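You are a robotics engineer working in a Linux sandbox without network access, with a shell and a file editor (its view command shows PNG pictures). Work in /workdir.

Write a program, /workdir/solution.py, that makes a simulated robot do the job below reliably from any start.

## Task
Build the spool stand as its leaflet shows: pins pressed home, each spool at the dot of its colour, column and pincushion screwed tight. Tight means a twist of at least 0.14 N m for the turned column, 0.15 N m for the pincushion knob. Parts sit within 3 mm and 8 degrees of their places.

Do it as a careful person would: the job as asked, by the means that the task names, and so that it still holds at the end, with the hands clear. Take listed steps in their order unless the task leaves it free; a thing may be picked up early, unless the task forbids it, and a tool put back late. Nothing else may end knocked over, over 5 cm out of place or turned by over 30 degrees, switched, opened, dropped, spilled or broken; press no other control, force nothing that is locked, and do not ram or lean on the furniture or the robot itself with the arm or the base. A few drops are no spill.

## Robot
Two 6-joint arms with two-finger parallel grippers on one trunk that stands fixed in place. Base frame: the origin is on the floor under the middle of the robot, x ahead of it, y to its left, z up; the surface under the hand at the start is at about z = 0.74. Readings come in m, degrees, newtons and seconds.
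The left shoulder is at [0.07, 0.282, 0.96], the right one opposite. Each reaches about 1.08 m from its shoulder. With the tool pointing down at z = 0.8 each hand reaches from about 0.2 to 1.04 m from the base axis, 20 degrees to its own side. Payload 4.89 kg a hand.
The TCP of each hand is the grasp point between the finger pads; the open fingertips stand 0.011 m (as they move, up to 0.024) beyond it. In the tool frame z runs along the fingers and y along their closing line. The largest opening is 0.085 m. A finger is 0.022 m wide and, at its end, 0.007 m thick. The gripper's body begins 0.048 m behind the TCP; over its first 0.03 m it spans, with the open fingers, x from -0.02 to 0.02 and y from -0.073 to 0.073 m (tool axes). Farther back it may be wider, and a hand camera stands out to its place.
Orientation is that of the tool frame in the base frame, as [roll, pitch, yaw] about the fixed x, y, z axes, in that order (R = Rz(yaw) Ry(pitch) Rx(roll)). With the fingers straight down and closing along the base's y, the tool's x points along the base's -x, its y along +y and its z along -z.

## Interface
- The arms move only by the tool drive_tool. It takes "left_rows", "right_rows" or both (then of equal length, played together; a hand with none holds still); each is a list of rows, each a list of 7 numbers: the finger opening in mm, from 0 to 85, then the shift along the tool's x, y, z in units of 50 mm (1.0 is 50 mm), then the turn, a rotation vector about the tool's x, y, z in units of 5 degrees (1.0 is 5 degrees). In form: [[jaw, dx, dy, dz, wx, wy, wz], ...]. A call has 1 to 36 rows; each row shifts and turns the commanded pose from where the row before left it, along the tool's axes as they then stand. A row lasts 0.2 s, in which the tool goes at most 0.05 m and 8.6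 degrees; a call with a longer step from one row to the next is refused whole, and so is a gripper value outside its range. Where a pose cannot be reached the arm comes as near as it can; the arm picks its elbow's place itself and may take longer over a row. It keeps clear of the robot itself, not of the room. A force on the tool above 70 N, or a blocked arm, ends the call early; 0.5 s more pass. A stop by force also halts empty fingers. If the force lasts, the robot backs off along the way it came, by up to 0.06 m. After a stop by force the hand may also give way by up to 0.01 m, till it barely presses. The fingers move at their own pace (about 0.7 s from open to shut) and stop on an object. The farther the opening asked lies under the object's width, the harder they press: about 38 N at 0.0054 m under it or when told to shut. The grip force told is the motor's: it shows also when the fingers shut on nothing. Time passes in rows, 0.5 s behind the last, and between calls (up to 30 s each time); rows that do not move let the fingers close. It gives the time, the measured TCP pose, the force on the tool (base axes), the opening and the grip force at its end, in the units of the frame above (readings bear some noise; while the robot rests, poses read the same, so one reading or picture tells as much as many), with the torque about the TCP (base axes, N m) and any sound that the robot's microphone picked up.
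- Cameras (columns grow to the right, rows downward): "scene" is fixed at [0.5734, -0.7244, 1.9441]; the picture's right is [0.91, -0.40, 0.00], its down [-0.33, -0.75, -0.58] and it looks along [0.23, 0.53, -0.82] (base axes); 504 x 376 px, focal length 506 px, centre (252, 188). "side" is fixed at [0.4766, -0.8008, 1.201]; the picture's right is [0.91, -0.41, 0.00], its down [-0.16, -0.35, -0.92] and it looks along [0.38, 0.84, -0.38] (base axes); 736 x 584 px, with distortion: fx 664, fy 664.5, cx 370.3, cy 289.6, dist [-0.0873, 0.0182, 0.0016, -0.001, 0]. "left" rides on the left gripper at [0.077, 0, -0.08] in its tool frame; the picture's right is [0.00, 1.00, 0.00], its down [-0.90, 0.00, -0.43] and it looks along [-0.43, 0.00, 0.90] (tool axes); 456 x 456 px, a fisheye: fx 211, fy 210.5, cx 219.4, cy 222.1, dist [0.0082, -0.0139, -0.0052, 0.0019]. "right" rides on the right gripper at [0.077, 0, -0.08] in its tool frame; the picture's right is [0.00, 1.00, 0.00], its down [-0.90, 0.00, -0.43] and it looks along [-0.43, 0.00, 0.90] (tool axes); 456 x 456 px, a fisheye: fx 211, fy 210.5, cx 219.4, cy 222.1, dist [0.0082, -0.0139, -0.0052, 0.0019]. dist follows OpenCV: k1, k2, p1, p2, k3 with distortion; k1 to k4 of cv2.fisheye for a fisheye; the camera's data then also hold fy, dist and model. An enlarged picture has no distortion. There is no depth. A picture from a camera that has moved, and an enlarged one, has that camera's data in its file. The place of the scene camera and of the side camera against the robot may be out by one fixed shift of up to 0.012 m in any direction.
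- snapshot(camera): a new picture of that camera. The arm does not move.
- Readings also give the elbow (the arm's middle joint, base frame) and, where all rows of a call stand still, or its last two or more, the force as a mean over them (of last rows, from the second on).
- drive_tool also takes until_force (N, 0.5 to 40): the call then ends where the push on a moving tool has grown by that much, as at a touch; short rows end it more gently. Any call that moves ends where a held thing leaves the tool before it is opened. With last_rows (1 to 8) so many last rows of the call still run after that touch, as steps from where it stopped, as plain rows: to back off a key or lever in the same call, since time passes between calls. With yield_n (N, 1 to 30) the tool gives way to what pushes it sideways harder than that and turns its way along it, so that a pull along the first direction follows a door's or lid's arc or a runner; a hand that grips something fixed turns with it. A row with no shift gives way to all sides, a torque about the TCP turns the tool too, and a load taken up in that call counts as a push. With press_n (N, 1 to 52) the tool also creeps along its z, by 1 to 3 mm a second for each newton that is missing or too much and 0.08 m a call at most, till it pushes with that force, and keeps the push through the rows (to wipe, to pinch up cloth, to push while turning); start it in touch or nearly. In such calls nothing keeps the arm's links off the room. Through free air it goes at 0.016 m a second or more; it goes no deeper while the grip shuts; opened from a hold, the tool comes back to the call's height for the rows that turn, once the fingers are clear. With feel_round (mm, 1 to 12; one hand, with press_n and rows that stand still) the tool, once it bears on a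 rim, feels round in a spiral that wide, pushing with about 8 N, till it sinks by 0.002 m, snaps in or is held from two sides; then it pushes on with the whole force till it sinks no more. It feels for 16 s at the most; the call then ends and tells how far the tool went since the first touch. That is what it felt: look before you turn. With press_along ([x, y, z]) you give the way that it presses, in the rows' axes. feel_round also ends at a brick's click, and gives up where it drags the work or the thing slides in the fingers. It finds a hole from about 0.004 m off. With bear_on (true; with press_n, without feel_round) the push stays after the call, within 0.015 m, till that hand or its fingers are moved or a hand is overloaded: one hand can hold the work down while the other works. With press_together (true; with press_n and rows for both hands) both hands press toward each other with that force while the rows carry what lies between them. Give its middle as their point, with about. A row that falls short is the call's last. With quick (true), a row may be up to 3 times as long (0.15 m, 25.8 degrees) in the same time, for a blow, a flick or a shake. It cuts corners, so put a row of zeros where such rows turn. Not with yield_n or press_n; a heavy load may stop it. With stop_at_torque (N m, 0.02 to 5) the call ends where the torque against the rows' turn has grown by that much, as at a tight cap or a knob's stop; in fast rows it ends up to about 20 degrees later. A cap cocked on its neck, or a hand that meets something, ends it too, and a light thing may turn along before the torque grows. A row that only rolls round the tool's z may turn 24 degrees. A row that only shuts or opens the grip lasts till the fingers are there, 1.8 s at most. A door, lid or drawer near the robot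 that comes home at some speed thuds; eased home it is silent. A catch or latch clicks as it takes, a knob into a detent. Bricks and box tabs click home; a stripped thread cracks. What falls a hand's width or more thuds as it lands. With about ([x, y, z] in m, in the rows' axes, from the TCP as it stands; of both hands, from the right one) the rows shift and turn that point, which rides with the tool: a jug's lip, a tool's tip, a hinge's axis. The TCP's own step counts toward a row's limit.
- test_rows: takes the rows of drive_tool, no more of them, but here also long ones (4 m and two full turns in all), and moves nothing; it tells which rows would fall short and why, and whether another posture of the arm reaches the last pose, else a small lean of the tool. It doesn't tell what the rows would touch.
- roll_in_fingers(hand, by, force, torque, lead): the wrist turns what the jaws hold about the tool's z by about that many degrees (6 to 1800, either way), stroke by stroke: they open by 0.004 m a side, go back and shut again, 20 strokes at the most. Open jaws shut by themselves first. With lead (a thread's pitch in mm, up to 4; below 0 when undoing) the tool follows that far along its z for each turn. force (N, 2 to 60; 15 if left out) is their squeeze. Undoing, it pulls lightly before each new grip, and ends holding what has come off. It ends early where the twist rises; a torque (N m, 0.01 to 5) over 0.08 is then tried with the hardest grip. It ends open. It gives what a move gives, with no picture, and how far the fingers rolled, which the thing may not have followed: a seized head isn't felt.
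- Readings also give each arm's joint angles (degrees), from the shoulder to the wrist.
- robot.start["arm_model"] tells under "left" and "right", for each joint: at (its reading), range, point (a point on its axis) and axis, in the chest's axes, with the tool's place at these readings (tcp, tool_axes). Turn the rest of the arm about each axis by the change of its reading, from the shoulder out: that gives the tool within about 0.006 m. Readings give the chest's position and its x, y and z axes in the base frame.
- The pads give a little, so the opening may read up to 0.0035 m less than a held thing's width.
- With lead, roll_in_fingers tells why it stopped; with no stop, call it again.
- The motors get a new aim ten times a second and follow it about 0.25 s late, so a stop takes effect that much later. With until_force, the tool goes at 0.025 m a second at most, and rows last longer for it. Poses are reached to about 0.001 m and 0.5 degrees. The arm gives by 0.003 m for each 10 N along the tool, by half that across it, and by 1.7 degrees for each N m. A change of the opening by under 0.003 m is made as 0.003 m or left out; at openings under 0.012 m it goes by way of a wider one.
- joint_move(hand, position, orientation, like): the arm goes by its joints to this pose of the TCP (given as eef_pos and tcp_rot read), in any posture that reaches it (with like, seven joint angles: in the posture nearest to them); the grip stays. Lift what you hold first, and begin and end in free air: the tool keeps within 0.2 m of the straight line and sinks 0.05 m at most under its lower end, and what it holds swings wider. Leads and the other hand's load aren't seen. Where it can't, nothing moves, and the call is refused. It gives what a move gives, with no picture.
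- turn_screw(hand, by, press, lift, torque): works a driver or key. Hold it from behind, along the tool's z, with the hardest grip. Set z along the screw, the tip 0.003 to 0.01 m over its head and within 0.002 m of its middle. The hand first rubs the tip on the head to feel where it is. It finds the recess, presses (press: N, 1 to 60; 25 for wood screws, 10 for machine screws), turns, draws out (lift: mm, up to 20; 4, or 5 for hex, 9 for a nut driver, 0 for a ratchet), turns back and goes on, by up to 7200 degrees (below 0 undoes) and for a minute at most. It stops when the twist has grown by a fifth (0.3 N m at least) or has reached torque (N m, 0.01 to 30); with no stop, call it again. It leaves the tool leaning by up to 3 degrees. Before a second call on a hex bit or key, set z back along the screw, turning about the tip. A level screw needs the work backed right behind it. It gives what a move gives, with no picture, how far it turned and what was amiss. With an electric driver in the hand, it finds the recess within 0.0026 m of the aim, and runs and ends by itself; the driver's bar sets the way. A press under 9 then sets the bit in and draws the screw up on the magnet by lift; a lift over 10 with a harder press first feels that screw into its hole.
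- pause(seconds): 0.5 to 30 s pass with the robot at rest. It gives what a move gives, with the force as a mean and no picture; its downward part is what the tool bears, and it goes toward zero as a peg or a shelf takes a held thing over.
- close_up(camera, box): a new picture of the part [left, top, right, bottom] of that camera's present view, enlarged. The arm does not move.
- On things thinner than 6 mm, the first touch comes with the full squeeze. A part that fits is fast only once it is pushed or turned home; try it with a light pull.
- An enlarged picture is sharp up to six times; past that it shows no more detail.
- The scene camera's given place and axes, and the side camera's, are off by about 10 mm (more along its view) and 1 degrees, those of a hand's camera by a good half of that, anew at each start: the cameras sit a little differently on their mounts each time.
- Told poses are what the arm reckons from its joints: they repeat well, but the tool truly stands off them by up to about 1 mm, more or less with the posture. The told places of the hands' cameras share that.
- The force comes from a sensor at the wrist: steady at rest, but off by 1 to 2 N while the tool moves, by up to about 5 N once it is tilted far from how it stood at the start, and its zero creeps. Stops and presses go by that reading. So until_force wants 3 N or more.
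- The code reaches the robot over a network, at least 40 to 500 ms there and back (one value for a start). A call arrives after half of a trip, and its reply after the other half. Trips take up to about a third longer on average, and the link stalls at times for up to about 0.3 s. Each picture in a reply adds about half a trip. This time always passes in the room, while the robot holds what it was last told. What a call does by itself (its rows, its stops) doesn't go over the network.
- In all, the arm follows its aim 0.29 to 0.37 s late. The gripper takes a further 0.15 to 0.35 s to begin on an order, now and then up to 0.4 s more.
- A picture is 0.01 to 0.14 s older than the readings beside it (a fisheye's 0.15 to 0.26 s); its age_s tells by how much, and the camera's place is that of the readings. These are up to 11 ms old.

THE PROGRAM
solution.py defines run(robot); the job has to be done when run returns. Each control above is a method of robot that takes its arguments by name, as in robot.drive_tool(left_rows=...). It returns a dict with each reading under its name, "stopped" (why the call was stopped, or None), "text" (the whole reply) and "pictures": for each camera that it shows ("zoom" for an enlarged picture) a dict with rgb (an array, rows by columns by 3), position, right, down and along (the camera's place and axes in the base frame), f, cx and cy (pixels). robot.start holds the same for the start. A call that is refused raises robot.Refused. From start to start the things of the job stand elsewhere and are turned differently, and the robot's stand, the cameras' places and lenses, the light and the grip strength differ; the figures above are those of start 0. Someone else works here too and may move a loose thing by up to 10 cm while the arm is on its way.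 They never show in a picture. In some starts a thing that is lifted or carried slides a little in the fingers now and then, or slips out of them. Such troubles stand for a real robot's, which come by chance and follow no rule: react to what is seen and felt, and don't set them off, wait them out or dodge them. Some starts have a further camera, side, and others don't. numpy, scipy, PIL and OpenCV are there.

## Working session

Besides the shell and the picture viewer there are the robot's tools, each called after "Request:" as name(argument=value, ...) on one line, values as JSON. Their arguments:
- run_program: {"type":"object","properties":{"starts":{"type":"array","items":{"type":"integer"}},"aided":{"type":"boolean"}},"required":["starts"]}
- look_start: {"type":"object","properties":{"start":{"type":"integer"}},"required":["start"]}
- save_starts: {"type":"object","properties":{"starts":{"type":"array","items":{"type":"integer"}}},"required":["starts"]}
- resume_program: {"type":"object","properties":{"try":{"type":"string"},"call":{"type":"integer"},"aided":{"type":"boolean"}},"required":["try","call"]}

Start 0 reads:
t: 0.0
left_eef_pos: [0.5323, 0.3199, 1.066]
left_tcp_rot: [180.0, 0.1, 179.8]
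left_ft_force: [0.0, 0.0, 0.0]
left_ft_torque: [0.0, 0.0, 0.0]
left_finger_gap: 0.0852
left_grip_force: 0.0
left_joint angles: [-4.2, -2.8, 0.0, 104.1, 101.3, 90.0, -4.3]
left_elbow: [0.04, 0.4109, 1.3841]
right_eef_pos: [0.5282, -0.1866, 1.0621]
right_tcp_rot: [179.9, 0.0, 179.9]
right_ft_force: [0.0, 0.0, 0.0]
right_ft_torque: [0.0, 0.0, 0.0]
right_finger_gap: 0.0852
right_grip_force: 0.0
right_joint angles: [11.7, 3.0, 0.0, 98.8, 101.8, 89.9, 11.7]
right_elbow: [0.0801, -0.4089, 1.3841]
chest position: [-0.0002, 0.0001, 0.9602]
chest axes: [[1.0, -0.0004, 0.0], [0.0004, 1.0, 0.0], [0.0, 0.0, 1.0]]
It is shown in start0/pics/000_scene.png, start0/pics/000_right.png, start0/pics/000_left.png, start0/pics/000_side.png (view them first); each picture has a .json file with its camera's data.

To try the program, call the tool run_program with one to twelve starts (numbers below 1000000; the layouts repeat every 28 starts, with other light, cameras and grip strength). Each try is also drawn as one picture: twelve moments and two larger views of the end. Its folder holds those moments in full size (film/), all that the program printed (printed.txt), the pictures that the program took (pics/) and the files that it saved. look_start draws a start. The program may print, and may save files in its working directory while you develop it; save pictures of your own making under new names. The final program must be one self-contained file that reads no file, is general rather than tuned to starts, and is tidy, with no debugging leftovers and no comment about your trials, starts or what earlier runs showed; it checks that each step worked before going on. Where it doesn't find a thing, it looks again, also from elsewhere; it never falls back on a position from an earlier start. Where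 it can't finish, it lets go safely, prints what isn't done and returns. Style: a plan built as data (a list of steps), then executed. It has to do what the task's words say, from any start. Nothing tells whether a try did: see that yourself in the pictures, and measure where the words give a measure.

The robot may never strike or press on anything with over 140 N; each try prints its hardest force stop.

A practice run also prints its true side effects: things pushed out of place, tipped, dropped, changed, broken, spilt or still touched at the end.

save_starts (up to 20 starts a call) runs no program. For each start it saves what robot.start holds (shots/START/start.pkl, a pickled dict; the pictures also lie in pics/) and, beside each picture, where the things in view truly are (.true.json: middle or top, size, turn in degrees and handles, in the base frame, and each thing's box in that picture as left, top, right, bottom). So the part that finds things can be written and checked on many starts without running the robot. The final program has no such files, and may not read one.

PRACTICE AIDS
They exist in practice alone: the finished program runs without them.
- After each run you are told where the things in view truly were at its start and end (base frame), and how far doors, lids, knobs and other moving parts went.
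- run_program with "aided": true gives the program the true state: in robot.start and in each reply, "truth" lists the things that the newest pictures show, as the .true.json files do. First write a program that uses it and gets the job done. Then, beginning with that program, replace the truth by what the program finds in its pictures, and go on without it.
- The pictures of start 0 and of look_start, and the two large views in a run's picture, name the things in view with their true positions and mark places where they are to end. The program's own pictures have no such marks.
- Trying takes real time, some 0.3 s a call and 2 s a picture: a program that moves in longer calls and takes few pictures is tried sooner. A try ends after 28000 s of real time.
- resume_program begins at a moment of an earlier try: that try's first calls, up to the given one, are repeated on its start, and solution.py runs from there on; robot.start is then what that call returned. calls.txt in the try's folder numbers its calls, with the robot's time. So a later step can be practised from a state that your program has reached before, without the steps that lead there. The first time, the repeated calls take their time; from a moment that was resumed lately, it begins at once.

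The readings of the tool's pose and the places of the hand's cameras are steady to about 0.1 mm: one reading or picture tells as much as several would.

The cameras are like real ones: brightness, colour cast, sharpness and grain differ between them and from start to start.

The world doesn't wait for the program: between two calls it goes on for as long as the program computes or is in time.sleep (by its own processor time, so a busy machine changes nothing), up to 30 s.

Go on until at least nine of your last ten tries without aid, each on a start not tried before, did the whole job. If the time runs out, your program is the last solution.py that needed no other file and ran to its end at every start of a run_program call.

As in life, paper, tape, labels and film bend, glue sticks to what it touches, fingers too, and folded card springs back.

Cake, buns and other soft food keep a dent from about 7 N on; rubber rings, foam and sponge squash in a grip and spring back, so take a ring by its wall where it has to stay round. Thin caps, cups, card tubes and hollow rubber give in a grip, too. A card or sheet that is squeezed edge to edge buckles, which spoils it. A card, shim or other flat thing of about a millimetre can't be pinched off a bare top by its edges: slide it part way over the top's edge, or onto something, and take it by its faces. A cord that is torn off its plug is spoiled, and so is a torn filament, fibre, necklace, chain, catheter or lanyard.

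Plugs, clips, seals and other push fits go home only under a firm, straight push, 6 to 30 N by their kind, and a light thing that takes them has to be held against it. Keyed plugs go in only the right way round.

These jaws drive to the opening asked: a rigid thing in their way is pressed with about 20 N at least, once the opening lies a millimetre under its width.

```bash
cd /workdir; ls -laR . | head -50; nproc; free -g; python3 -c "import cv2, numpy, scipy; print(cv2.__version__, numpy.__version__, scipy.__version__)"; for f in start0/pics/*.json; do echo $f; cat $f; echo; done
```

```text
.:
total 16
drwxr-xr-x  4 agent agent 4096 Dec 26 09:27 .
drwxr-xr-x 22 root  root  4096 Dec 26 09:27 ..
drwxr-xr-x  2 agent agent 4096 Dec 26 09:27 pics
drwxr-xr-x  3 agent agent 4096 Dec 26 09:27 start0

./pics:
total 8
drwxr-xr-x 2 agent agent 4096 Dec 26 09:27 .
drwxr-xr-x 4 agent agent 4096 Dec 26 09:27 ..

./start0:
total 12
drwxr-xr-x 3 agent agent 4096 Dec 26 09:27 .
drwxr-xr-x 4 agent agent 4096 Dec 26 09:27 ..
drwxr-xr-x 2 agent agent 4096 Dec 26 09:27 pics

./start0/pics:
total 1480
drwxr-xr-x 2 agent agent   4096 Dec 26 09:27 .
drwxr-xr-x 3 agent agent   4096 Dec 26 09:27 ..
-rw-r--r-- 1 agent agent    271 Jan  1  1970 000_left.json
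-rw-r--r-- 1 agent agent 268508 Jan  1  1970 000_left.png
-rw-r--r-- 1 agent agent    273 Jan  1  1970 000_right.json
-rw-r--r-- 1 agent agent 293872 Jan  1  1970 000_right.png
-rw-r--r-- 1 agent agent    198 Jan  1  1970 000_scene.json
-rw-r--r-- 1 agent agent 312074 Jan  1  1970 000_scene.png
-rw-r--r-- 1 agent agent    276 Jan  1  1970 000_side.json
-rw-r--r-- 1 agent agent 607597 Jan  1  1970 000_side.png
2
               total        used        free      shared  buff/cache   available
Mem:               3           0           3           0           0           3
Swap:              0           0           0
4.12.0 2.3.5 1.16.1
start0/pics/000_left.json
{"position": [0.4554, 0.3204, 1.1455], "right": [0.004, 1.0, -0.0015], "down": [0.9031, -0.003, 0.4296], "along": [0.4296, -0.003, -0.9031], "f": 211.0, "cx": 219.4, "cy": 222.1, "fy": 210.5, "dist": [0.0082, -0.0139, -0.0052, 0.0019], "model": "fisheye", "age_s": 0.247}
start0/pics/000_right.json
{"position": [0.4508, -0.1856, 1.1424], "right": [0.0016, 1.0, -0.001], "down": [0.9034, -0.001, 0.4289], "along": [0.4289, -0.0016, -0.9034], "f": 211.0, "cx": 219.4, "cy": 222.1, "fy": 210.5, "dist": [0.0082, -0.0139, -0.0052, 0.0019], "model": "fisheye", "age_s": 0.224}
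start0/pics/000_scene.json
{"position": [0.5734, -0.7244, 1.9441], "right": [0.9144, -0.4049, 0.0], "down": [-0.331, -0.7476, -0.5758], "along": [0.2331, 0.5265, -0.8176], "f": 506.2, "cx": 252.0, "cy": 188.0, "age_s": 0.102}
start0/pics/000_side.json
{"position": [0.4766, -0.8008, 1.201], "right": [0.9114, -0.4115, 0.0], "down": [-0.1573, -0.3483, -0.9241], "along": [0.3803, 0.8422, -0.3821], "f": 664.0, "cx": 370.3, "cy": 289.6, "fy": 664.5, "dist": [-0.0873, 0.0182, 0.0016, -0.001, 0], "model": "radial", "age_s": 0.128}
```

View /workdir/start0/pics/000_scene.png

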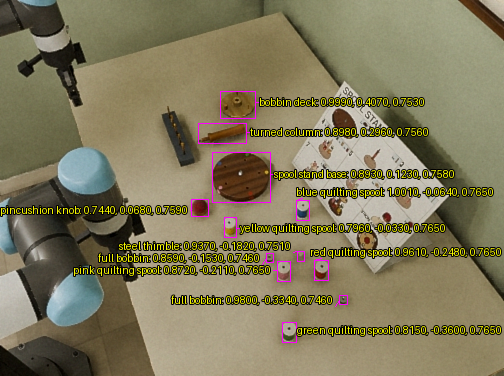

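View /workdir/start0/pics/000_side.png

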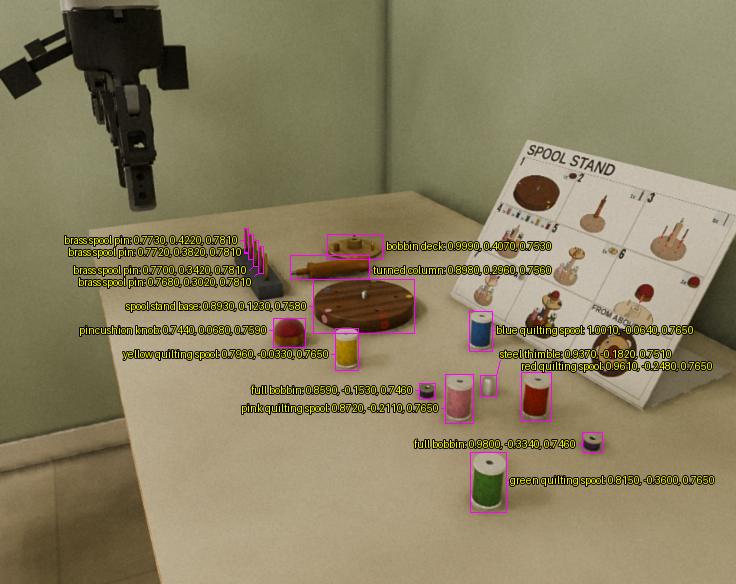

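View /workdir/start0/pics/000_left.png

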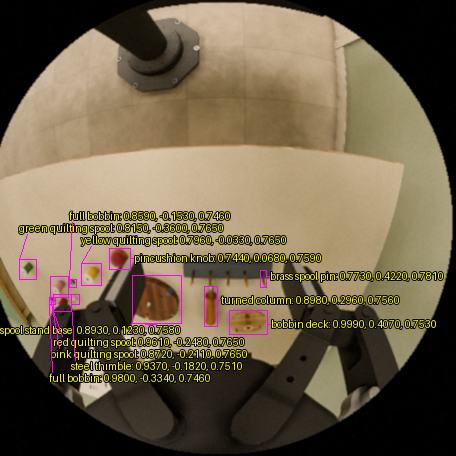

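View /workdir/start0/pics/000_right.png

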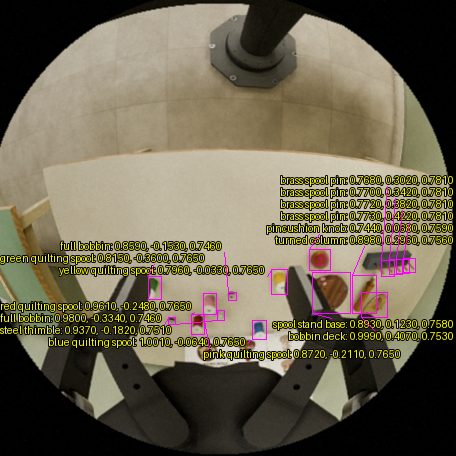

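```bash
cd /workdir; cat > solution.py <<'EOF'
import numpy as np, cv2
def run(robot):
    print(robot.start.keys())
    print(robot.start['text'])
    print(robot.start.get('truth'))
    print(robot.start.get('arm_model'))
    r = robot.close_up(camera='side', box=[440,130,736,420])
    print(r['text'])
    print({k:(v if k!='rgb' else v.shape) for k,v in r['pictures']['zoom'].items()})
    for b in ([490,135,620,250],[600,160,736,280],[460,210,590,330],[560,240,700,360],[520,290,660,410],[230,210,430,360]):
        r = robot.close_up(camera='side', box=b)
    r = robot.close_up(camera='scene', box=[285,75,460,280])
    r = robot.close_up(camera='scene', box=[150,80,290,220])
EOF
```

```text
(no output)
```

Request:
run_program(starts=[0], aided=true)

```text
start 0: the program ran to its end; ended at 2 s after 9 calls; force stops 0; side effects: none; picture: runs/001_start0/film.png
truly, at the start (base frame, m): spool stand base middle [0.893, 0.123, 0.758], turned -1.0 degrees; red quilting spool middle [0.961, -0.248, 0.765], turned -79.0 degrees; yellow quilting spool middle [0.796, -0.033, 0.765], turned -30.0 degrees; green quilting spool middle [0.815, -0.36, 0.765], turned 114.0 degrees; blue quilting spool middle [1.001, -0.064, 0.765], turned 19.0 degrees; pink quilting spool middle [0.872, -0.211, 0.765], turned 103.0 degrees; bobbin deck middle [0.999, 0.407, 0.753], turned -83.0 degrees; steel thimble middle [0.937, -0.182, 0.751], turned 77.0 degrees; full bobbin middle [0.859, -0.153, 0.746], turned 53.0 degrees; full bobbin middle [0.98, -0.334, 0.746], turned 164.0 degrees; turned column middle [0.898, 0.296, 0.756], turned 153.0 degrees; pincushion knob middle [0.744, 0.068, 0.759], turned -40.0 degrees; brass spool pin middle [0.773,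 0.422, 0.781], turned 178.0 degrees; brass spool pin middle [0.772, 0.382, 0.781], turned 178.0 degrees; brass spool pin middle [0.77, 0.342, 0.781], turned 178.0 degrees; brass spool pin middle [0.768, 0.302, 0.781], turned 178.0 degrees
truly, at the end (base frame, m): spool stand base middle [0.893, 0.123, 0.758], turned -1.0 degrees; red quilting spool middle [0.961, -0.248, 0.765], turned -79.0 degrees; yellow quilting spool middle [0.796, -0.033, 0.765], turned -30.0 degrees; green quilting spool middle [0.815, -0.36, 0.765], turned 114.0 degrees; blue quilting spool middle [1.001, -0.064, 0.765], turned 19.0 degrees; pink quilting spool middle [0.872, -0.211, 0.765], turned 103.0 degrees; bobbin deck middle [0.999, 0.407, 0.753], turned -83.0 degrees; steel thimble middle [0.937, -0.182, 0.751], turned 77.0 degrees; full bobbin middle [0.859, -0.153, 0.746], turned 53.0 degrees; full bobbin middle [0.98, -0.334, 0.746], turned 164.0 degrees; turned column middle [0.898, 0.296, 0.756], turned 153.0 degrees; pincushion knob middle [0.744, 0.068, 0.759], turned -40.0 degrees; brass spool pin middle [0.773, 0.422, 0.781], turned 178.0 degrees; brass spool pin middle [0.772, 0.382, 0.781], turned 178.0 degrees; brass spool pin middle [0.77, 0.342, 0.781], turned 178.0 degrees; brass spool pin middle [0.768, 0.302, 0.781], turned 178.0 degrees
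 153.0, 'tilt': 90, 'foot_top_z': [0.74, 0.772]}, {'name': 'pincushion knob', 'centre': [0.744, 0.068, 0.759], 'size': [0.048, 0.048, 0.038], 'yaw': -40.0, 'tilt': 0, 'foot_top_z': [0.74, 0.777]}, {'name': 'brass spool pin', 'centre': [0.773, 0.422, 0.781], 'size': [0.006, 0.006, 0.07], 'yaw': 178.0, 'tilt': 0, 'foot_top_z': [0.746, 0.816]}, {'name': 'brass spool pin', 'centre': [0.772, 0.382, 0.781], 'size': [0.006, 0.006, 0.07], 'yaw': 178.0, 'tilt': 0, 'foot_top_z': [0.746, 0.816]}, {'name': 'brass spool pin', 'centre': [0.77, 0.342, 0.781], 'size': [0.006, 0.006, 0.07], 'yaw': 178.0, 'tilt': 0, 'foot_top_z': [0.746, 0.816]}, {'name': 'brass spool pin', 'centre': [0.768, 0.302, 0.781], 'size': [0.006, 0.006, 0.07], 'yaw': 178.0, 'tilt': 0, 'foot_top_z': [0.746, 0.816]}]
{'left': {'at': [-4.17, -2.82, 0.0, 104.08, 101.32, 90.04, -4.34], 'range': [[-170.0, 170.0], [-95.0, 112.0], [0.0, 0.0], [2.0, 164.0], [-66.0, 273.0], [-170.0, 170.0], [-175.0, 175.0]], 'point': [[0.06, 0.42, 0.0], [0.07, 0.2824, 0.0], [0.07, 0.2824, 0.0], [0.0397, 0.4115, 0.4245], [0.4231, 0.4394, 0.3479], [0.4323, 0.3128, 0.3479], [0.5322, 0.3201, 0.248]], 'axis': [[0.0, 0.0, -1.0], [-0.0727, 0.9974, 0.0], [0.0, 0.0, 0.0], [-0.0727, 0.9974, 0.0], [0.0727, -0.9974, 0.0], [0.9974, 0.0727, 0.001], [-0.001, -0.0007, 1.0]], 'slides': [False, False, False, False, False, False, False], 'tcp': [0.5323, 0.3202, 0.106], 'tool_axes': [[-1.0, 0.003, -0.001], [0.003, 1.0, 0.0007], [0.001, 0.0007, -1.0]]}, 'right': {'at': [11.65, 2.97, 0.0, 98.82, 101.8, 89.95, 11.68], 'range': [[-170.0, 170.0], [-95.0, 112.0], [0.0, 0.0], [2.0, 164.0], [-66.0, 273.0], [-170.0, 170.0], [-175.0, 175.0]], 'point': [[0.06, -0.42, 0.0], [0.0321, -0.2848, 0.0], [0.0321, -0.2848, 0.0], [0.0802, -0.4087, 0.4244], [0.456, -0.3312, 0.3443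], [0.4303, -0.2068, 0.3443], [0.5283, -0.1865, 0.2443]], 'axis': [[0.0, 0.0, 1.0], [-0.202, 0.9794, 0.0], [0.0, 0.0, 0.0], [-0.202, 0.9794, 0.0], [0.202, -0.9794, 0.0], [-0.9794, -0.202, -0.0002], [0.0, 0.001, -1.0]], 'slides': [False, False, False, False, False, False, False], 'tcp': [0.5283, -0.1864, 0.1023], 'tool_axes': [[-1.0, 0.0005, 0.0], [0.0005, 1.0, 0.001], [0.0, 0.001, -1.0]]}}
1.95 times; it has an f, cx and cy of its own
{'position': array([ 0.4766, -0.8008,  1.201 ]), 'right': array([ 0.9114, -0.4115,  0.    ]), 'down': array([-0.1573, -0.3483, -0.9241]), 'along': array([ 0.3803,  0.8422, -0.3821]), 'f': 1292.5, 'cx': -25.6, 'cy': 321.7, 'age_s': 0.124, 'rgb': (582, 736, 3)}
```

Request:
save_starts(starts=[0,1,2,3,4,5,6,7,8,9,10,11,12,13])

```text
shots/0: start.pkl, pics/000_scene.true.json, pics/000_right.true.json, pics/000_left.true.json, pics/000_side.true.json
shots/1: start.pkl, pics/000_scene.true.json, pics/000_right.true.json, pics/000_left.true.json, pics/000_side.true.json
shots/2: start.pkl, pics/000_scene.true.json, pics/000_right.true.json, pics/000_left.true.json, pics/000_side.true.json
shots/3: start.pkl, pics/000_scene.true.json, pics/000_right.true.json, pics/000_left.true.json, pics/000_side.true.json
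shots/4: start.pkl, pics/000_scene.true.json, pics/000_right.true.json, pics/000_left.true.json, pics/000_side.true.json
shots/5: start.pkl, pics/000_scene.true.json, pics/000_right.true.json, pics/000_left.true.json, pics/000_side.true.json
shots/6: start.pkl, pics/000_scene.true.json, pics/000_right.true.json, pics/000_left.true.json, pics/000_side.true.json
shots/7: start.pkl, pics/000_scene.true.json, pics/000_right.true.json, pics/000_left.true.json, pics/000_side.true.json
shots/8: start.pkl, pics/000_scene.true.json, pics/000_right.true.json, pics/000_left.true.json, pics/000_side.true.json
shots/9: start.pkl, pics/000_scene.true.json, pics/000_right.true.json, pics/000_left.true.json, pics/000_side.true.json
shots/10: start.pkl, pics/000_scene.true.json, pics/000_right.true.json, pics/000_left.true.json, pics/000_side.true.json
shots/11: start.pkl, pics/000_scene.true.json, pics/000_right.true.json, pics/000_left.true.json, pics/000_side.true.json
shots/12: start.pkl, pics/000_scene.true.json, pics/000_right.true.json, pics/000_left.true.json, pics/000_side.true.json
shots/13: start.pkl, pics/000_scene.true.json, pics/000_right.true.json, pics/000_left.true.json, pics/000_side.true.json
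```

```bash
cd /workdir; ls -R runs/001_start0 | head -50; cat runs/001_start0/printed.txt | cut -c1-3000; cat shots/0/pics/000_side.true.json; ls shots/*/pics | grep side.png | wc -l
```

```text
runs/001_start0:
calls.txt
film
film.png
pics
printed.txt
solution.py

runs/001_start0/film:
00_0s.png
01_0s.png
02_0s.png
03_0s.png
04_0s.png
05_0s.png
06_2s.png
07_2s.png
08_2s.png
09_2s.png
10_2s.png
11_2s.png

runs/001_start0/pics:
000_left.json
000_left.png
000_right.json
000_right.png
000_scene.json
000_scene.png
000_side.json
000_side.png
001_zoom.json
001_zoom.png
002_zoom.json
002_zoom.png
003_zoom.json
003_zoom.png
004_zoom.json
004_zoom.png
005_zoom.json
005_zoom.png
006_zoom.json
006_zoom.png
007_zoom.json
007_zoom.png
008_zoom.json
008_zoom.png
009_zoom.json
009_zoom.png
dict_keys(['stopped', 'text', 't', 'left_eef_pos', 'left_tcp_rot', 'left_ft_force', 'left_ft_torque', 'left_finger_gap', 'left_grip_force', 'left_joint angles', 'left_elbow', 'right_eef_pos', 'right_tcp_rot', 'right_ft_force', 'right_ft_torque', 'right_finger_gap', 'right_grip_force', 'right_joint angles', 'right_elbow', 'chest position', 'chest axes', 'truth', 'pictures', 'arm_model'])
t: 0.0
left_eef_pos: [0.5323, 0.3199, 1.066]
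left_tcp_rot: [180.0, 0.1, 179.8]
left_ft_force: [0.0, 0.0, 0.0]
left_ft_torque: [0.0, 0.0, 0.0]
left_finger_gap: 0.0852
left_grip_force: 0.0
left_joint angles: [-4.2, -2.8, 0.0, 104.1, 101.3, 90.0, -4.3]
left_elbow: [0.04, 0.4109, 1.3841]
right_eef_pos: [0.5282, -0.1866, 1.0621]
right_tcp_rot: [179.9, 0.0, 179.9]
right_ft_force: [0.0, 0.0, 0.0]
right_ft_torque: [0.0, 0.0, 0.0]
right_finger_gap: 0.0852
right_grip_force: 0.0
right_joint angles: [11.7, 3.0, 0.0, 98.8, 101.8, 89.9, 11.7]
right_elbow: [0.0801, -0.4089, 1.3841]
chest position: [-0.0002, 0.0001, 0.9602]
chest axes: [[1.0, -0.0004, 0.0], [0.0004, 1.0, 0.0], [0.0, 0.0, 1.0]]
[{'name': 'spool stand base', 'centre': [0.893, 0.123, 0.758], 'size': [0.168, 0.168, 0.037], 'yaw': -1.0, 'tilt': 0, 'foot_top_z': [0.74, 0.777]}, {'name': 'red quilting spool', 'centre': [0.961, -0.248, 0.765], 'size': [0.032, 0.032, 0.05], 'yaw': -79.0, 'tilt': 0, 'foot_top_z': [0.74, 0.79]}, {'name': 'yellow quilting spool', 'centre': [0.796, -0.033, 0.765], 'size': [0.032, 0.032, 0.05], 'yaw': -30.0, 'tilt': 0, 'foot_top_z': [0.74, 0.79]}, {'name': 'green quilting spool', 'centre': [0.815, -0.36, 0.765], 'size': [0.032, 0.032, 0.05], 'yaw': 114.0, 'tilt': 0, 'foot_top_z': [0.74, 0.79]}, {'name': 'blue quilting spool', 'centre': [1.001, -0.064, 0.765], 'size': [0.032, 0.032, 0.05], 'yaw': 19.0, 'tilt': 0, 'foot_top_z': [0.74, 0.79]}, {'name': 'pink quilting spool', 'centre': [0.872, -0.211, 0.765], 'size': [0.032, 0.032, 0.05], 'yaw': 103.0, 'tilt': 0, 'foot_top_z': [0.74, 0.79]}, {'name': 'bobbin deck', 'centre': [0.999, 0.407, 0.753], 'size': [0.116, 0.116, 0.026], 'yaw': -83.0, 'tilt': 0, 'foot_top_z': [0.74, 0.766]}, {'name': 'steel thimble', 'centre': [0.937, -0.182, 0.751], 'size': [0.019, 0.019, 0.023], 'yaw': 77.0, 'tilt': 0, 'foot_top_z':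 [0.74, 0.763]}, {'name': 'full bobbin', 'centre': [0.859, -0.153, 0.746], 'size': [0.021, 0.021, 0.012], 'yaw': 53.0, 'tilt': 0, 'foot_top_z': [0.74, 0.752]}, {'name': 'full bobbin', 'centre': [0.98, -0.334, 0.746], 'size': [0.021, 0.021, 0.012], 'yaw': 164.0, 'tilt': 0, 'foot_top_z': [0.74, 0.752]}, {'name': 'turned column', 'centre': [0.898, 0.296, 0.756], 'size': [0.032, 0.032, 0.152], 'yaw': 153.0, 'tilt': 90, 'foot_top_z': [0.74, 0.772]}, {'name': 'pincushion knob', 'centre': [0.744, 0.068, 0.759], 'size': [0.048, 0.048, 0.038], 'yaw': -40.0, 'tilt': 0, 'foot_top_z': [0.74, 0.777]}, {'name': 'brass spool pin', 'centre': [0.773, 0.422, 0.781], 'size': [0.006, 0.006, 0.07], 'yaw': 178.0, 'tilt': 0, 'foot_top_z': [0.746, 0.816]}, {'name': 'brass spool pin', 'centre': [0.772, 0.382, 0.781], 'size': [0.006, 0.006, 0.07], 'yaw': 178.0, 'tilt': 0, 'foot_top_z': [0.746, 0.816]}, {'name': 'brass spool pin', 'centre': [0.77, 0.342, 0.781], 'size': [0.006, 0.006, 0.07], 'yaw': 178.0, 'tilt': 0, 'foot_top_z': [0.746, 0.816]}, {'name': 'brass spool pin', 'centre': [0.768, 0.302, 0.781], 'size': [0.006, 0.006, 0.07], 'yaw': 178.0, 'tilt': 0, 'foot_top_z': [0.746, 0.816]}]
{'left': {'at': [-4.17, -2.82, 0.0, 104.08, 101.32, 90.04, -4.34], 'range': [[-170.0, 170.0], [-95.0, 112.0], [0.0, 0.0], [2.0, 164.0], [-66.0, 273.0], [-170.0, 170.0], [-175.0, 175.0]], 'point': [[0.06, 0.42, 0.0], [0.07, 0.2824, 0.0], [0.07, 0.2824, 0.0], [0.0397, 0.4115, 0.4245], [0.4231, 0.4394, 0.3479], [0.4323, 0.3128, 0.3479], [0.5322, 0.3201, 0.248]], 'axis': [[0.0, 0.0, -1.0], [-0.0727, 0.9974, 0.0], [0.0, 0.0, 0.0], [-0.0727, 0.9974, 0.0], [0.0727, -0.9974, 0.0], [0.9974, 0.0727, 0.001], [-0.001, -0.0007, 1.0]], 'slides': [False, False, False, False, False, False, False], 'tcp': [0.5323, 0.3202, 0.106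], 'tool_axes': [[-1.0, 0.003, -0.001], [0.003, 1.0, 0.0007], [0.001, 0.0007, -1.0]]}, 'right': {'at': [11.65, 2.97, 0.0, 98.82, 101.8, 89.95, 11.68], 'range': [[-170.0, 170.0], [-95.0, 112.0], [0.0, 0.0], [2.0, 164.0], [-66.0, 273.0], [-170.0, 170.0], [-175.0, 175.0]], 'point': [[0.06, -0.42, 0.0], [0.0321, -0.2848, 0.0], [0.0321, -0.2848, 0.0], [0.0802, -0.4087, 0.4244], [0.456, -0.3312, 0.3443], [0.4303, -0.2068, 0.3443], [0.5283, -0.1865, 0.2443]], 'axis': [[0.0, 0.0, 1.0], [-0.202, 0.9794, 0.0], [0.0, 0.0, 0.0], [-0.202, 0.9794, 0.0], [0.202, -0.9794, 0.0], [-0.9794, -0.202, -0.0002], [0.0, 0.001, -1.0]], 'slides': [False, False, False, False, False, False, False], 'tcp': [0.5283, -0.1864, 0.1023], 'tool_axes': [[-1.0, 0.0005, 0.0], [0.0005, 1.0, 0.001], [0.0, 0.001, -1.0]]}}
1.95 times; it has an f, cx and cy of its own
{'position': array([ 0.4766, -0.8008,  1.201 ]), 'right': array([ 0.9114, -0.4115,  0.    ]), 'down': array([-0.1573, -0.3483, -0.9241]), 'along': array([ 0.3803,  0.8422, -0.3821]), 'f': 1292.5, 'cx': -25.6, 'cy': 321.7, 'age_s': 0.124, 'rgb': (582, 736, 3)}
{"time_s": 0.0, "things": [{"name": "spool stand base", "centre": [0.893, 0.123, 0.758], "size": [0.168, 0.168, 0.037], "yaw": -1.0, "tilt": 0, "foot_top_z": [0.74, 0.777], "box": [313, 279, 414, 333]}, {"name": "red quilting spool", "centre": [0.961, -0.248, 0.765], "size": [0.032, 0.032, 0.05], "yaw": -79.0, "tilt": 0, "foot_top_z": [0.74, 0.79], "box": [521, 372, 551, 421]}, {"name": "yellow quilting spool", "centre": [0.796, -0.033, 0.765], "size": [0.032, 0.032, 0.05], "yaw": -30.0, "tilt": 0, "foot_top_z": [0.74, 0.79], "box": [335, 328, 358, 370]}, {"name": "green quilting spool", "centre": [0.815, -0.36, 0.765], "size": [0.032, 0.032, 0.05], "yaw": 114.0, "tilt": 0, "foot_top_z": [0.74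, 0.79], "box": [470, 452, 506, 512]}, {"name": "blue quilting spool", "centre": [1.001, -0.064, 0.765], "size": [0.032, 0.032, 0.05], "yaw": 19.0, "tilt": 0, "foot_top_z": [0.74, 0.79], "box": [469, 311, 492, 351]}, {"name": "pink quilting spool", "centre": [0.872, -0.211, 0.765], "size": [0.032, 0.032, 0.05], "yaw": 103.0, "tilt": 0, "foot_top_z": [0.74, 0.79], "box": [445, 374, 473, 423]}, {"name": "bobbin deck", "centre": [0.999, 0.407, 0.753], "size": [0.116, 0.116, 0.026], "yaw": -83.0, "tilt": 0, "foot_top_z": [0.74, 0.766], "box": [327, 234, 382, 259]}, {"name": "steel thimble", "centre": [0.937, -0.182, 0.751], "size": [0.019, 0.019, 0.023], "yaw": 77.0, "tilt": 0, "foot_top_z": [0.74, 0.763], "box": [480, 375, 496, 396]}, {"name": "full bobbin", "centre": [0.859, -0.153, 0.746], "size": [0.021, 0.021, 0.012], "yaw": 53.0, "tilt": 0, "foot_top_z": [0.74, 0.752], "box": [419, 383, 435, 399]}, {"name": "full bobbin", "centre": [0.98, -0.334, 0.746], "size": [0.021, 0.021, 0.012], "yaw": 164.0, "tilt": 0, "foot_top_z": [0.74, 0.752], "box": [582, 432, 602, 452]}, {"name": "turned column", "centre": [0.898, 0.296, 0.756], "size": [0.032, 0.032, 0.152], "yaw": 153.0, "tilt": 90, "foot_top_z": [0.74, 0.772], "box": [290, 255, 369, 279]}, {"name": "pincushion knob", "centre": [0.744, 0.068, 0.759], "size": [0.048, 0.048, 0.038], "yaw": -40.0, "tilt": 0, "foot_top_z": [0.74, 0.777], "box": [273, 318, 305, 347]}, {"name": "brass spool pin", "centre": [0.773, 0.422, 0.781], "size": [0.006, 0.006, 0.07], "yaw": 178.0, "tilt": 0, "foot_top_z": [0.746, 0.816], "box": [244, 228, 248, 253]}, {"name": "brass spool pin", "centre": [0.772, 0.382, 0.781], "size": [0.006, 0.006, 0.07], "yaw": 178.0, "tilt": 0, "foot_top_z": [0.746, 0.816], "box": [248, 234, 253, 259]}, {"name": "brass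 spool pin", "centre": [0.77, 0.342, 0.781], "size": [0.006, 0.006, 0.07], "yaw": 178.0, "tilt": 0, "foot_top_z": [0.746, 0.816], "box": [253, 240, 258, 266]}, {"name": "brass spool pin", "centre": [0.768, 0.302, 0.781], "size": [0.006, 0.006, 0.07], "yaw": 178.0, "tilt": 0, "foot_top_z": [0.746, 0.816], "box": [258, 246, 263, 273]}]}14
```

View /workdir/runs/001_start0/pics/001_zoom.png

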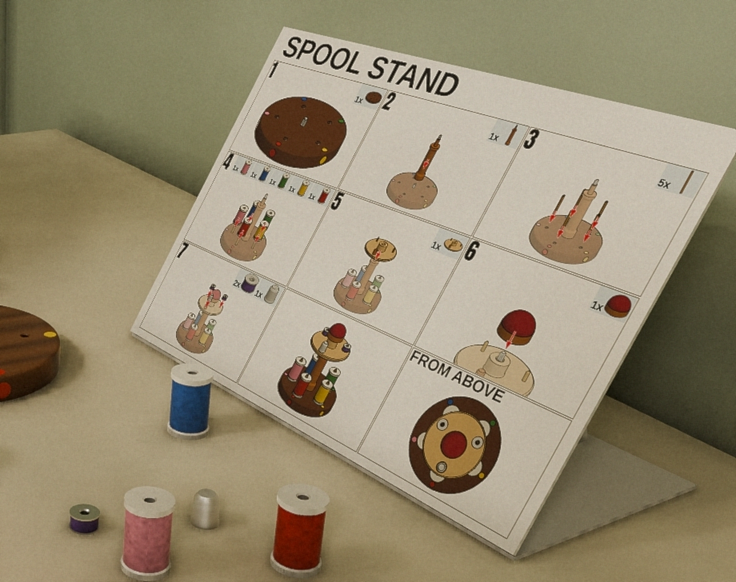

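View /workdir/runs/001_start0/pics/002_zoom.png

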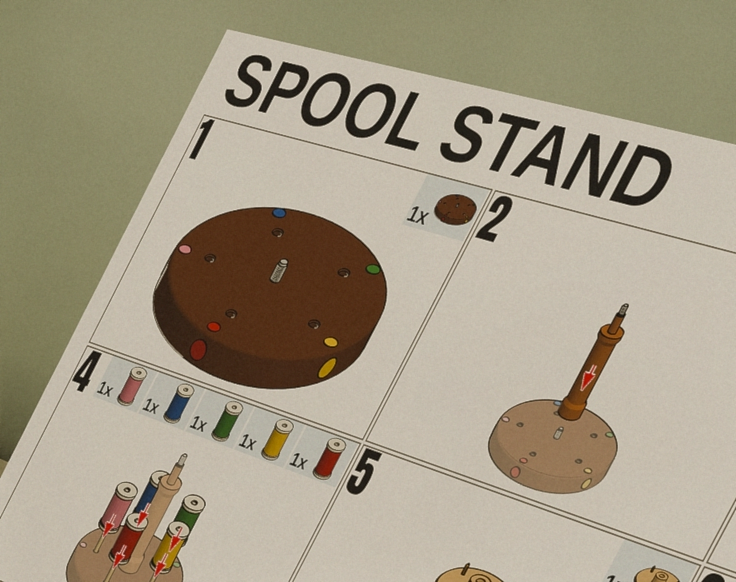

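View /workdir/runs/001_start0/pics/003_zoom.png

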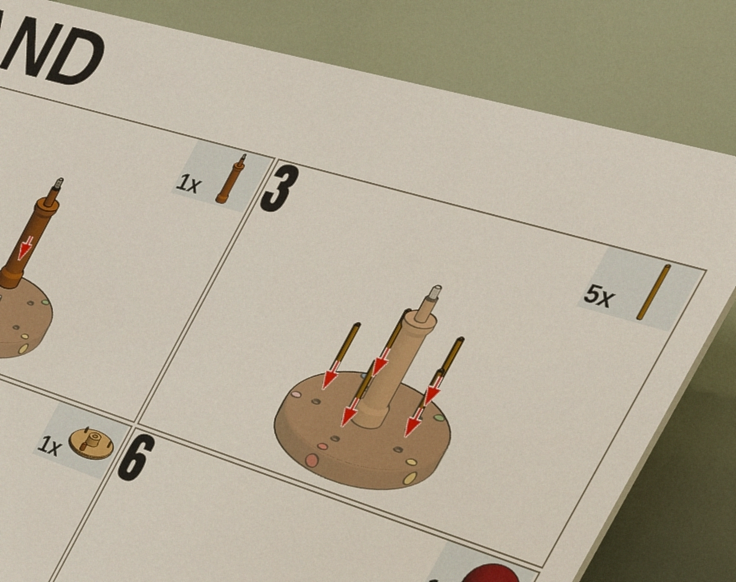

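View /workdir/runs/001_start0/pics/004_zoom.png

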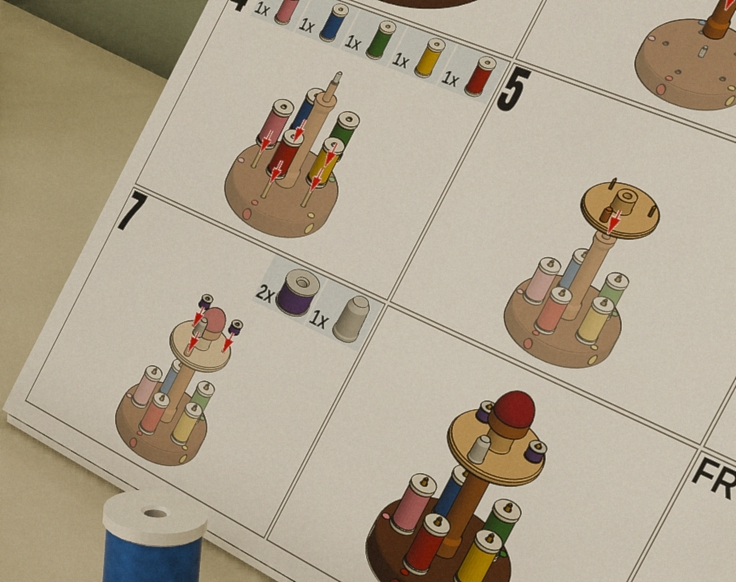

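View /workdir/runs/001_start0/pics/006_zoom.png

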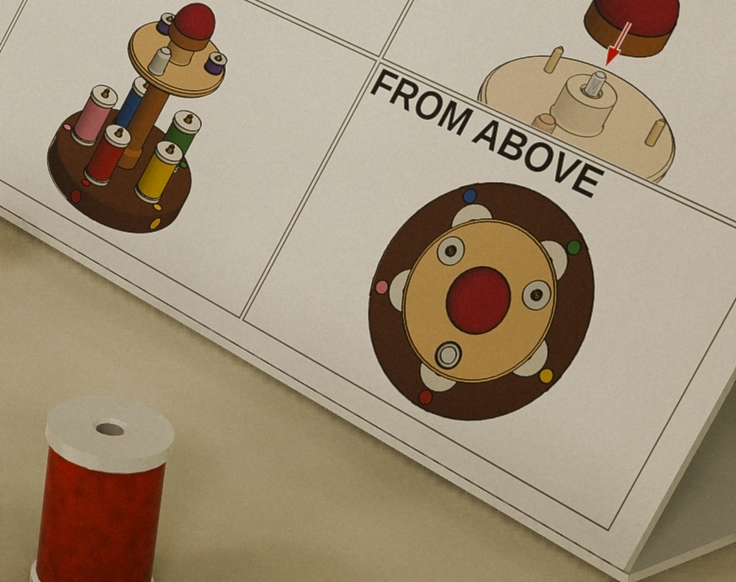

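View /workdir/runs/001_start0/pics/007_zoom.png

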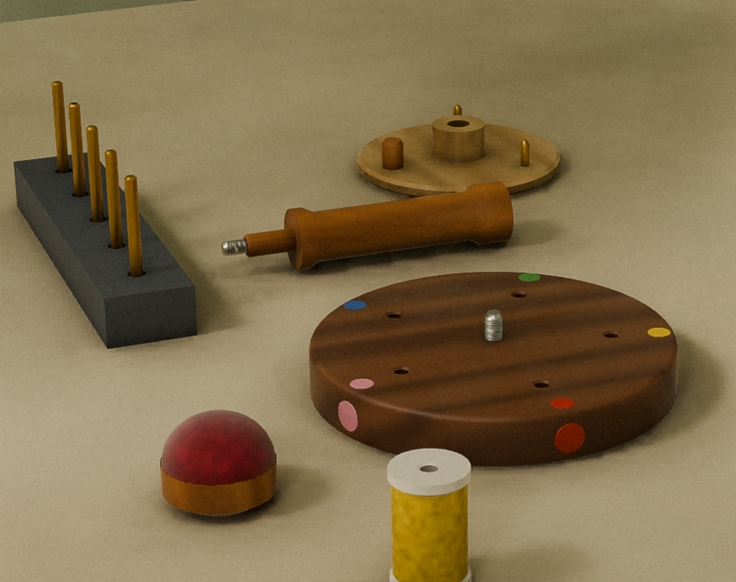

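Request:
save_starts(starts=[14,15,16,17,18,19,20,21,22,23,24,25,26,27])

```text
shots/14: start.pkl, pics/000_scene.true.json, pics/000_right.true.json, pics/000_left.true.json, pics/000_side.true.json
shots/15: start.pkl, pics/000_scene.true.json, pics/000_right.true.json, pics/000_left.true.json, pics/000_side.true.json
shots/16: start.pkl, pics/000_scene.true.json, pics/000_right.true.json, pics/000_left.true.json, pics/000_side.true.json
shots/17: start.pkl, pics/000_scene.true.json, pics/000_right.true.json, pics/000_left.true.json, pics/000_side.true.json
shots/18: start.pkl, pics/000_scene.true.json, pics/000_right.true.json, pics/000_left.true.json, pics/000_side.true.json
shots/19: start.pkl, pics/000_scene.true.json, pics/000_right.true.json, pics/000_left.true.json, pics/000_side.true.json
shots/20: start.pkl, pics/000_scene.true.json, pics/000_right.true.json, pics/000_left.true.json, pics/000_side.true.json
shots/21: start.pkl, pics/000_scene.true.json, pics/000_right.true.json, pics/000_left.true.json, pics/000_side.true.json
shots/22: start.pkl, pics/000_scene.true.json, pics/000_right.true.json, pics/000_left.true.json, pics/000_side.true.json
shots/23: start.pkl, pics/000_scene.true.json, pics/000_right.true.json, pics/000_left.true.json, pics/000_side.true.json
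shots/24: start.pkl, pics/000_scene.true.json, pics/000_right.true.json, pics/000_left.true.json, pics/000_side.true.json
shots/25: start.pkl, pics/000_scene.true.json, pics/000_right.true.json, pics/000_left.true.json, pics/000_side.true.json
shots/26: start.pkl, pics/000_scene.true.json, pics/000_right.true.json, pics/000_left.true.json, pics/000_side.true.json
shots/27: start.pkl, pics/000_scene.true.json, pics/000_right.true.json, pics/000_left.true.json, pics/000_side.true.json
```

```bash
cd /workdir; mkdir -p tmp; cat > mont.py <<'EOF'
import sys, cv2, numpy as np
def mont(files, out, cols=3, w=None, labels=None):
    ims=[cv2.imread(f) if isinstance(f,str) else f for f in files]
    ims=[i if i is not None else np.zeros((50,50,3),np.uint8) for i in ims]
    if w: ims=[cv2.resize(i,(w,int(i.shape[0]*w/i.shape[1])),interpolation=cv2.INTER_AREA if i.shape[1]>w else cv2.INTER_CUBIC) for i in ims]
    H=max(i.shape[0] for i in ims); W=max(i.shape[1] for i in ims)
    rows=(len(ims)+cols-1)//cols
    M=np.zeros((rows*H,cols*W,3),np.uint8)
    for k,i in enumerate(ims):
        r,c=divmod(k,cols); M[r*H:r*H+i.shape[0],c*W:c*W+i.shape[1]]=i
        if labels: cv2.putText(M,str(labels[k]),(c*W+4,r*H+16),cv2.FONT_HERSHEY_SIMPLEX,0.55,(0,255,255),1,cv2.LINE_AA)
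    cv2.imwrite(out,M)
if __name__=='__main__':
    out=sys.argv[1]; cols=int(sys.argv[2]); w=int(sys.argv[3]) or None
    fs=sys.argv[4:]
    mont(fs,out,cols,w,[f.split('/')[-1][:-4] for f in fs])
EOF
python3 -c "
from mont import *
mont([f'shots/{i}/pics/000_scene.png' for i in range(12)],'tmp/a.png',4,None,list(range(12)))
"; ls shots/*/pics/000_side.png | wc -l
```

```text
28
```

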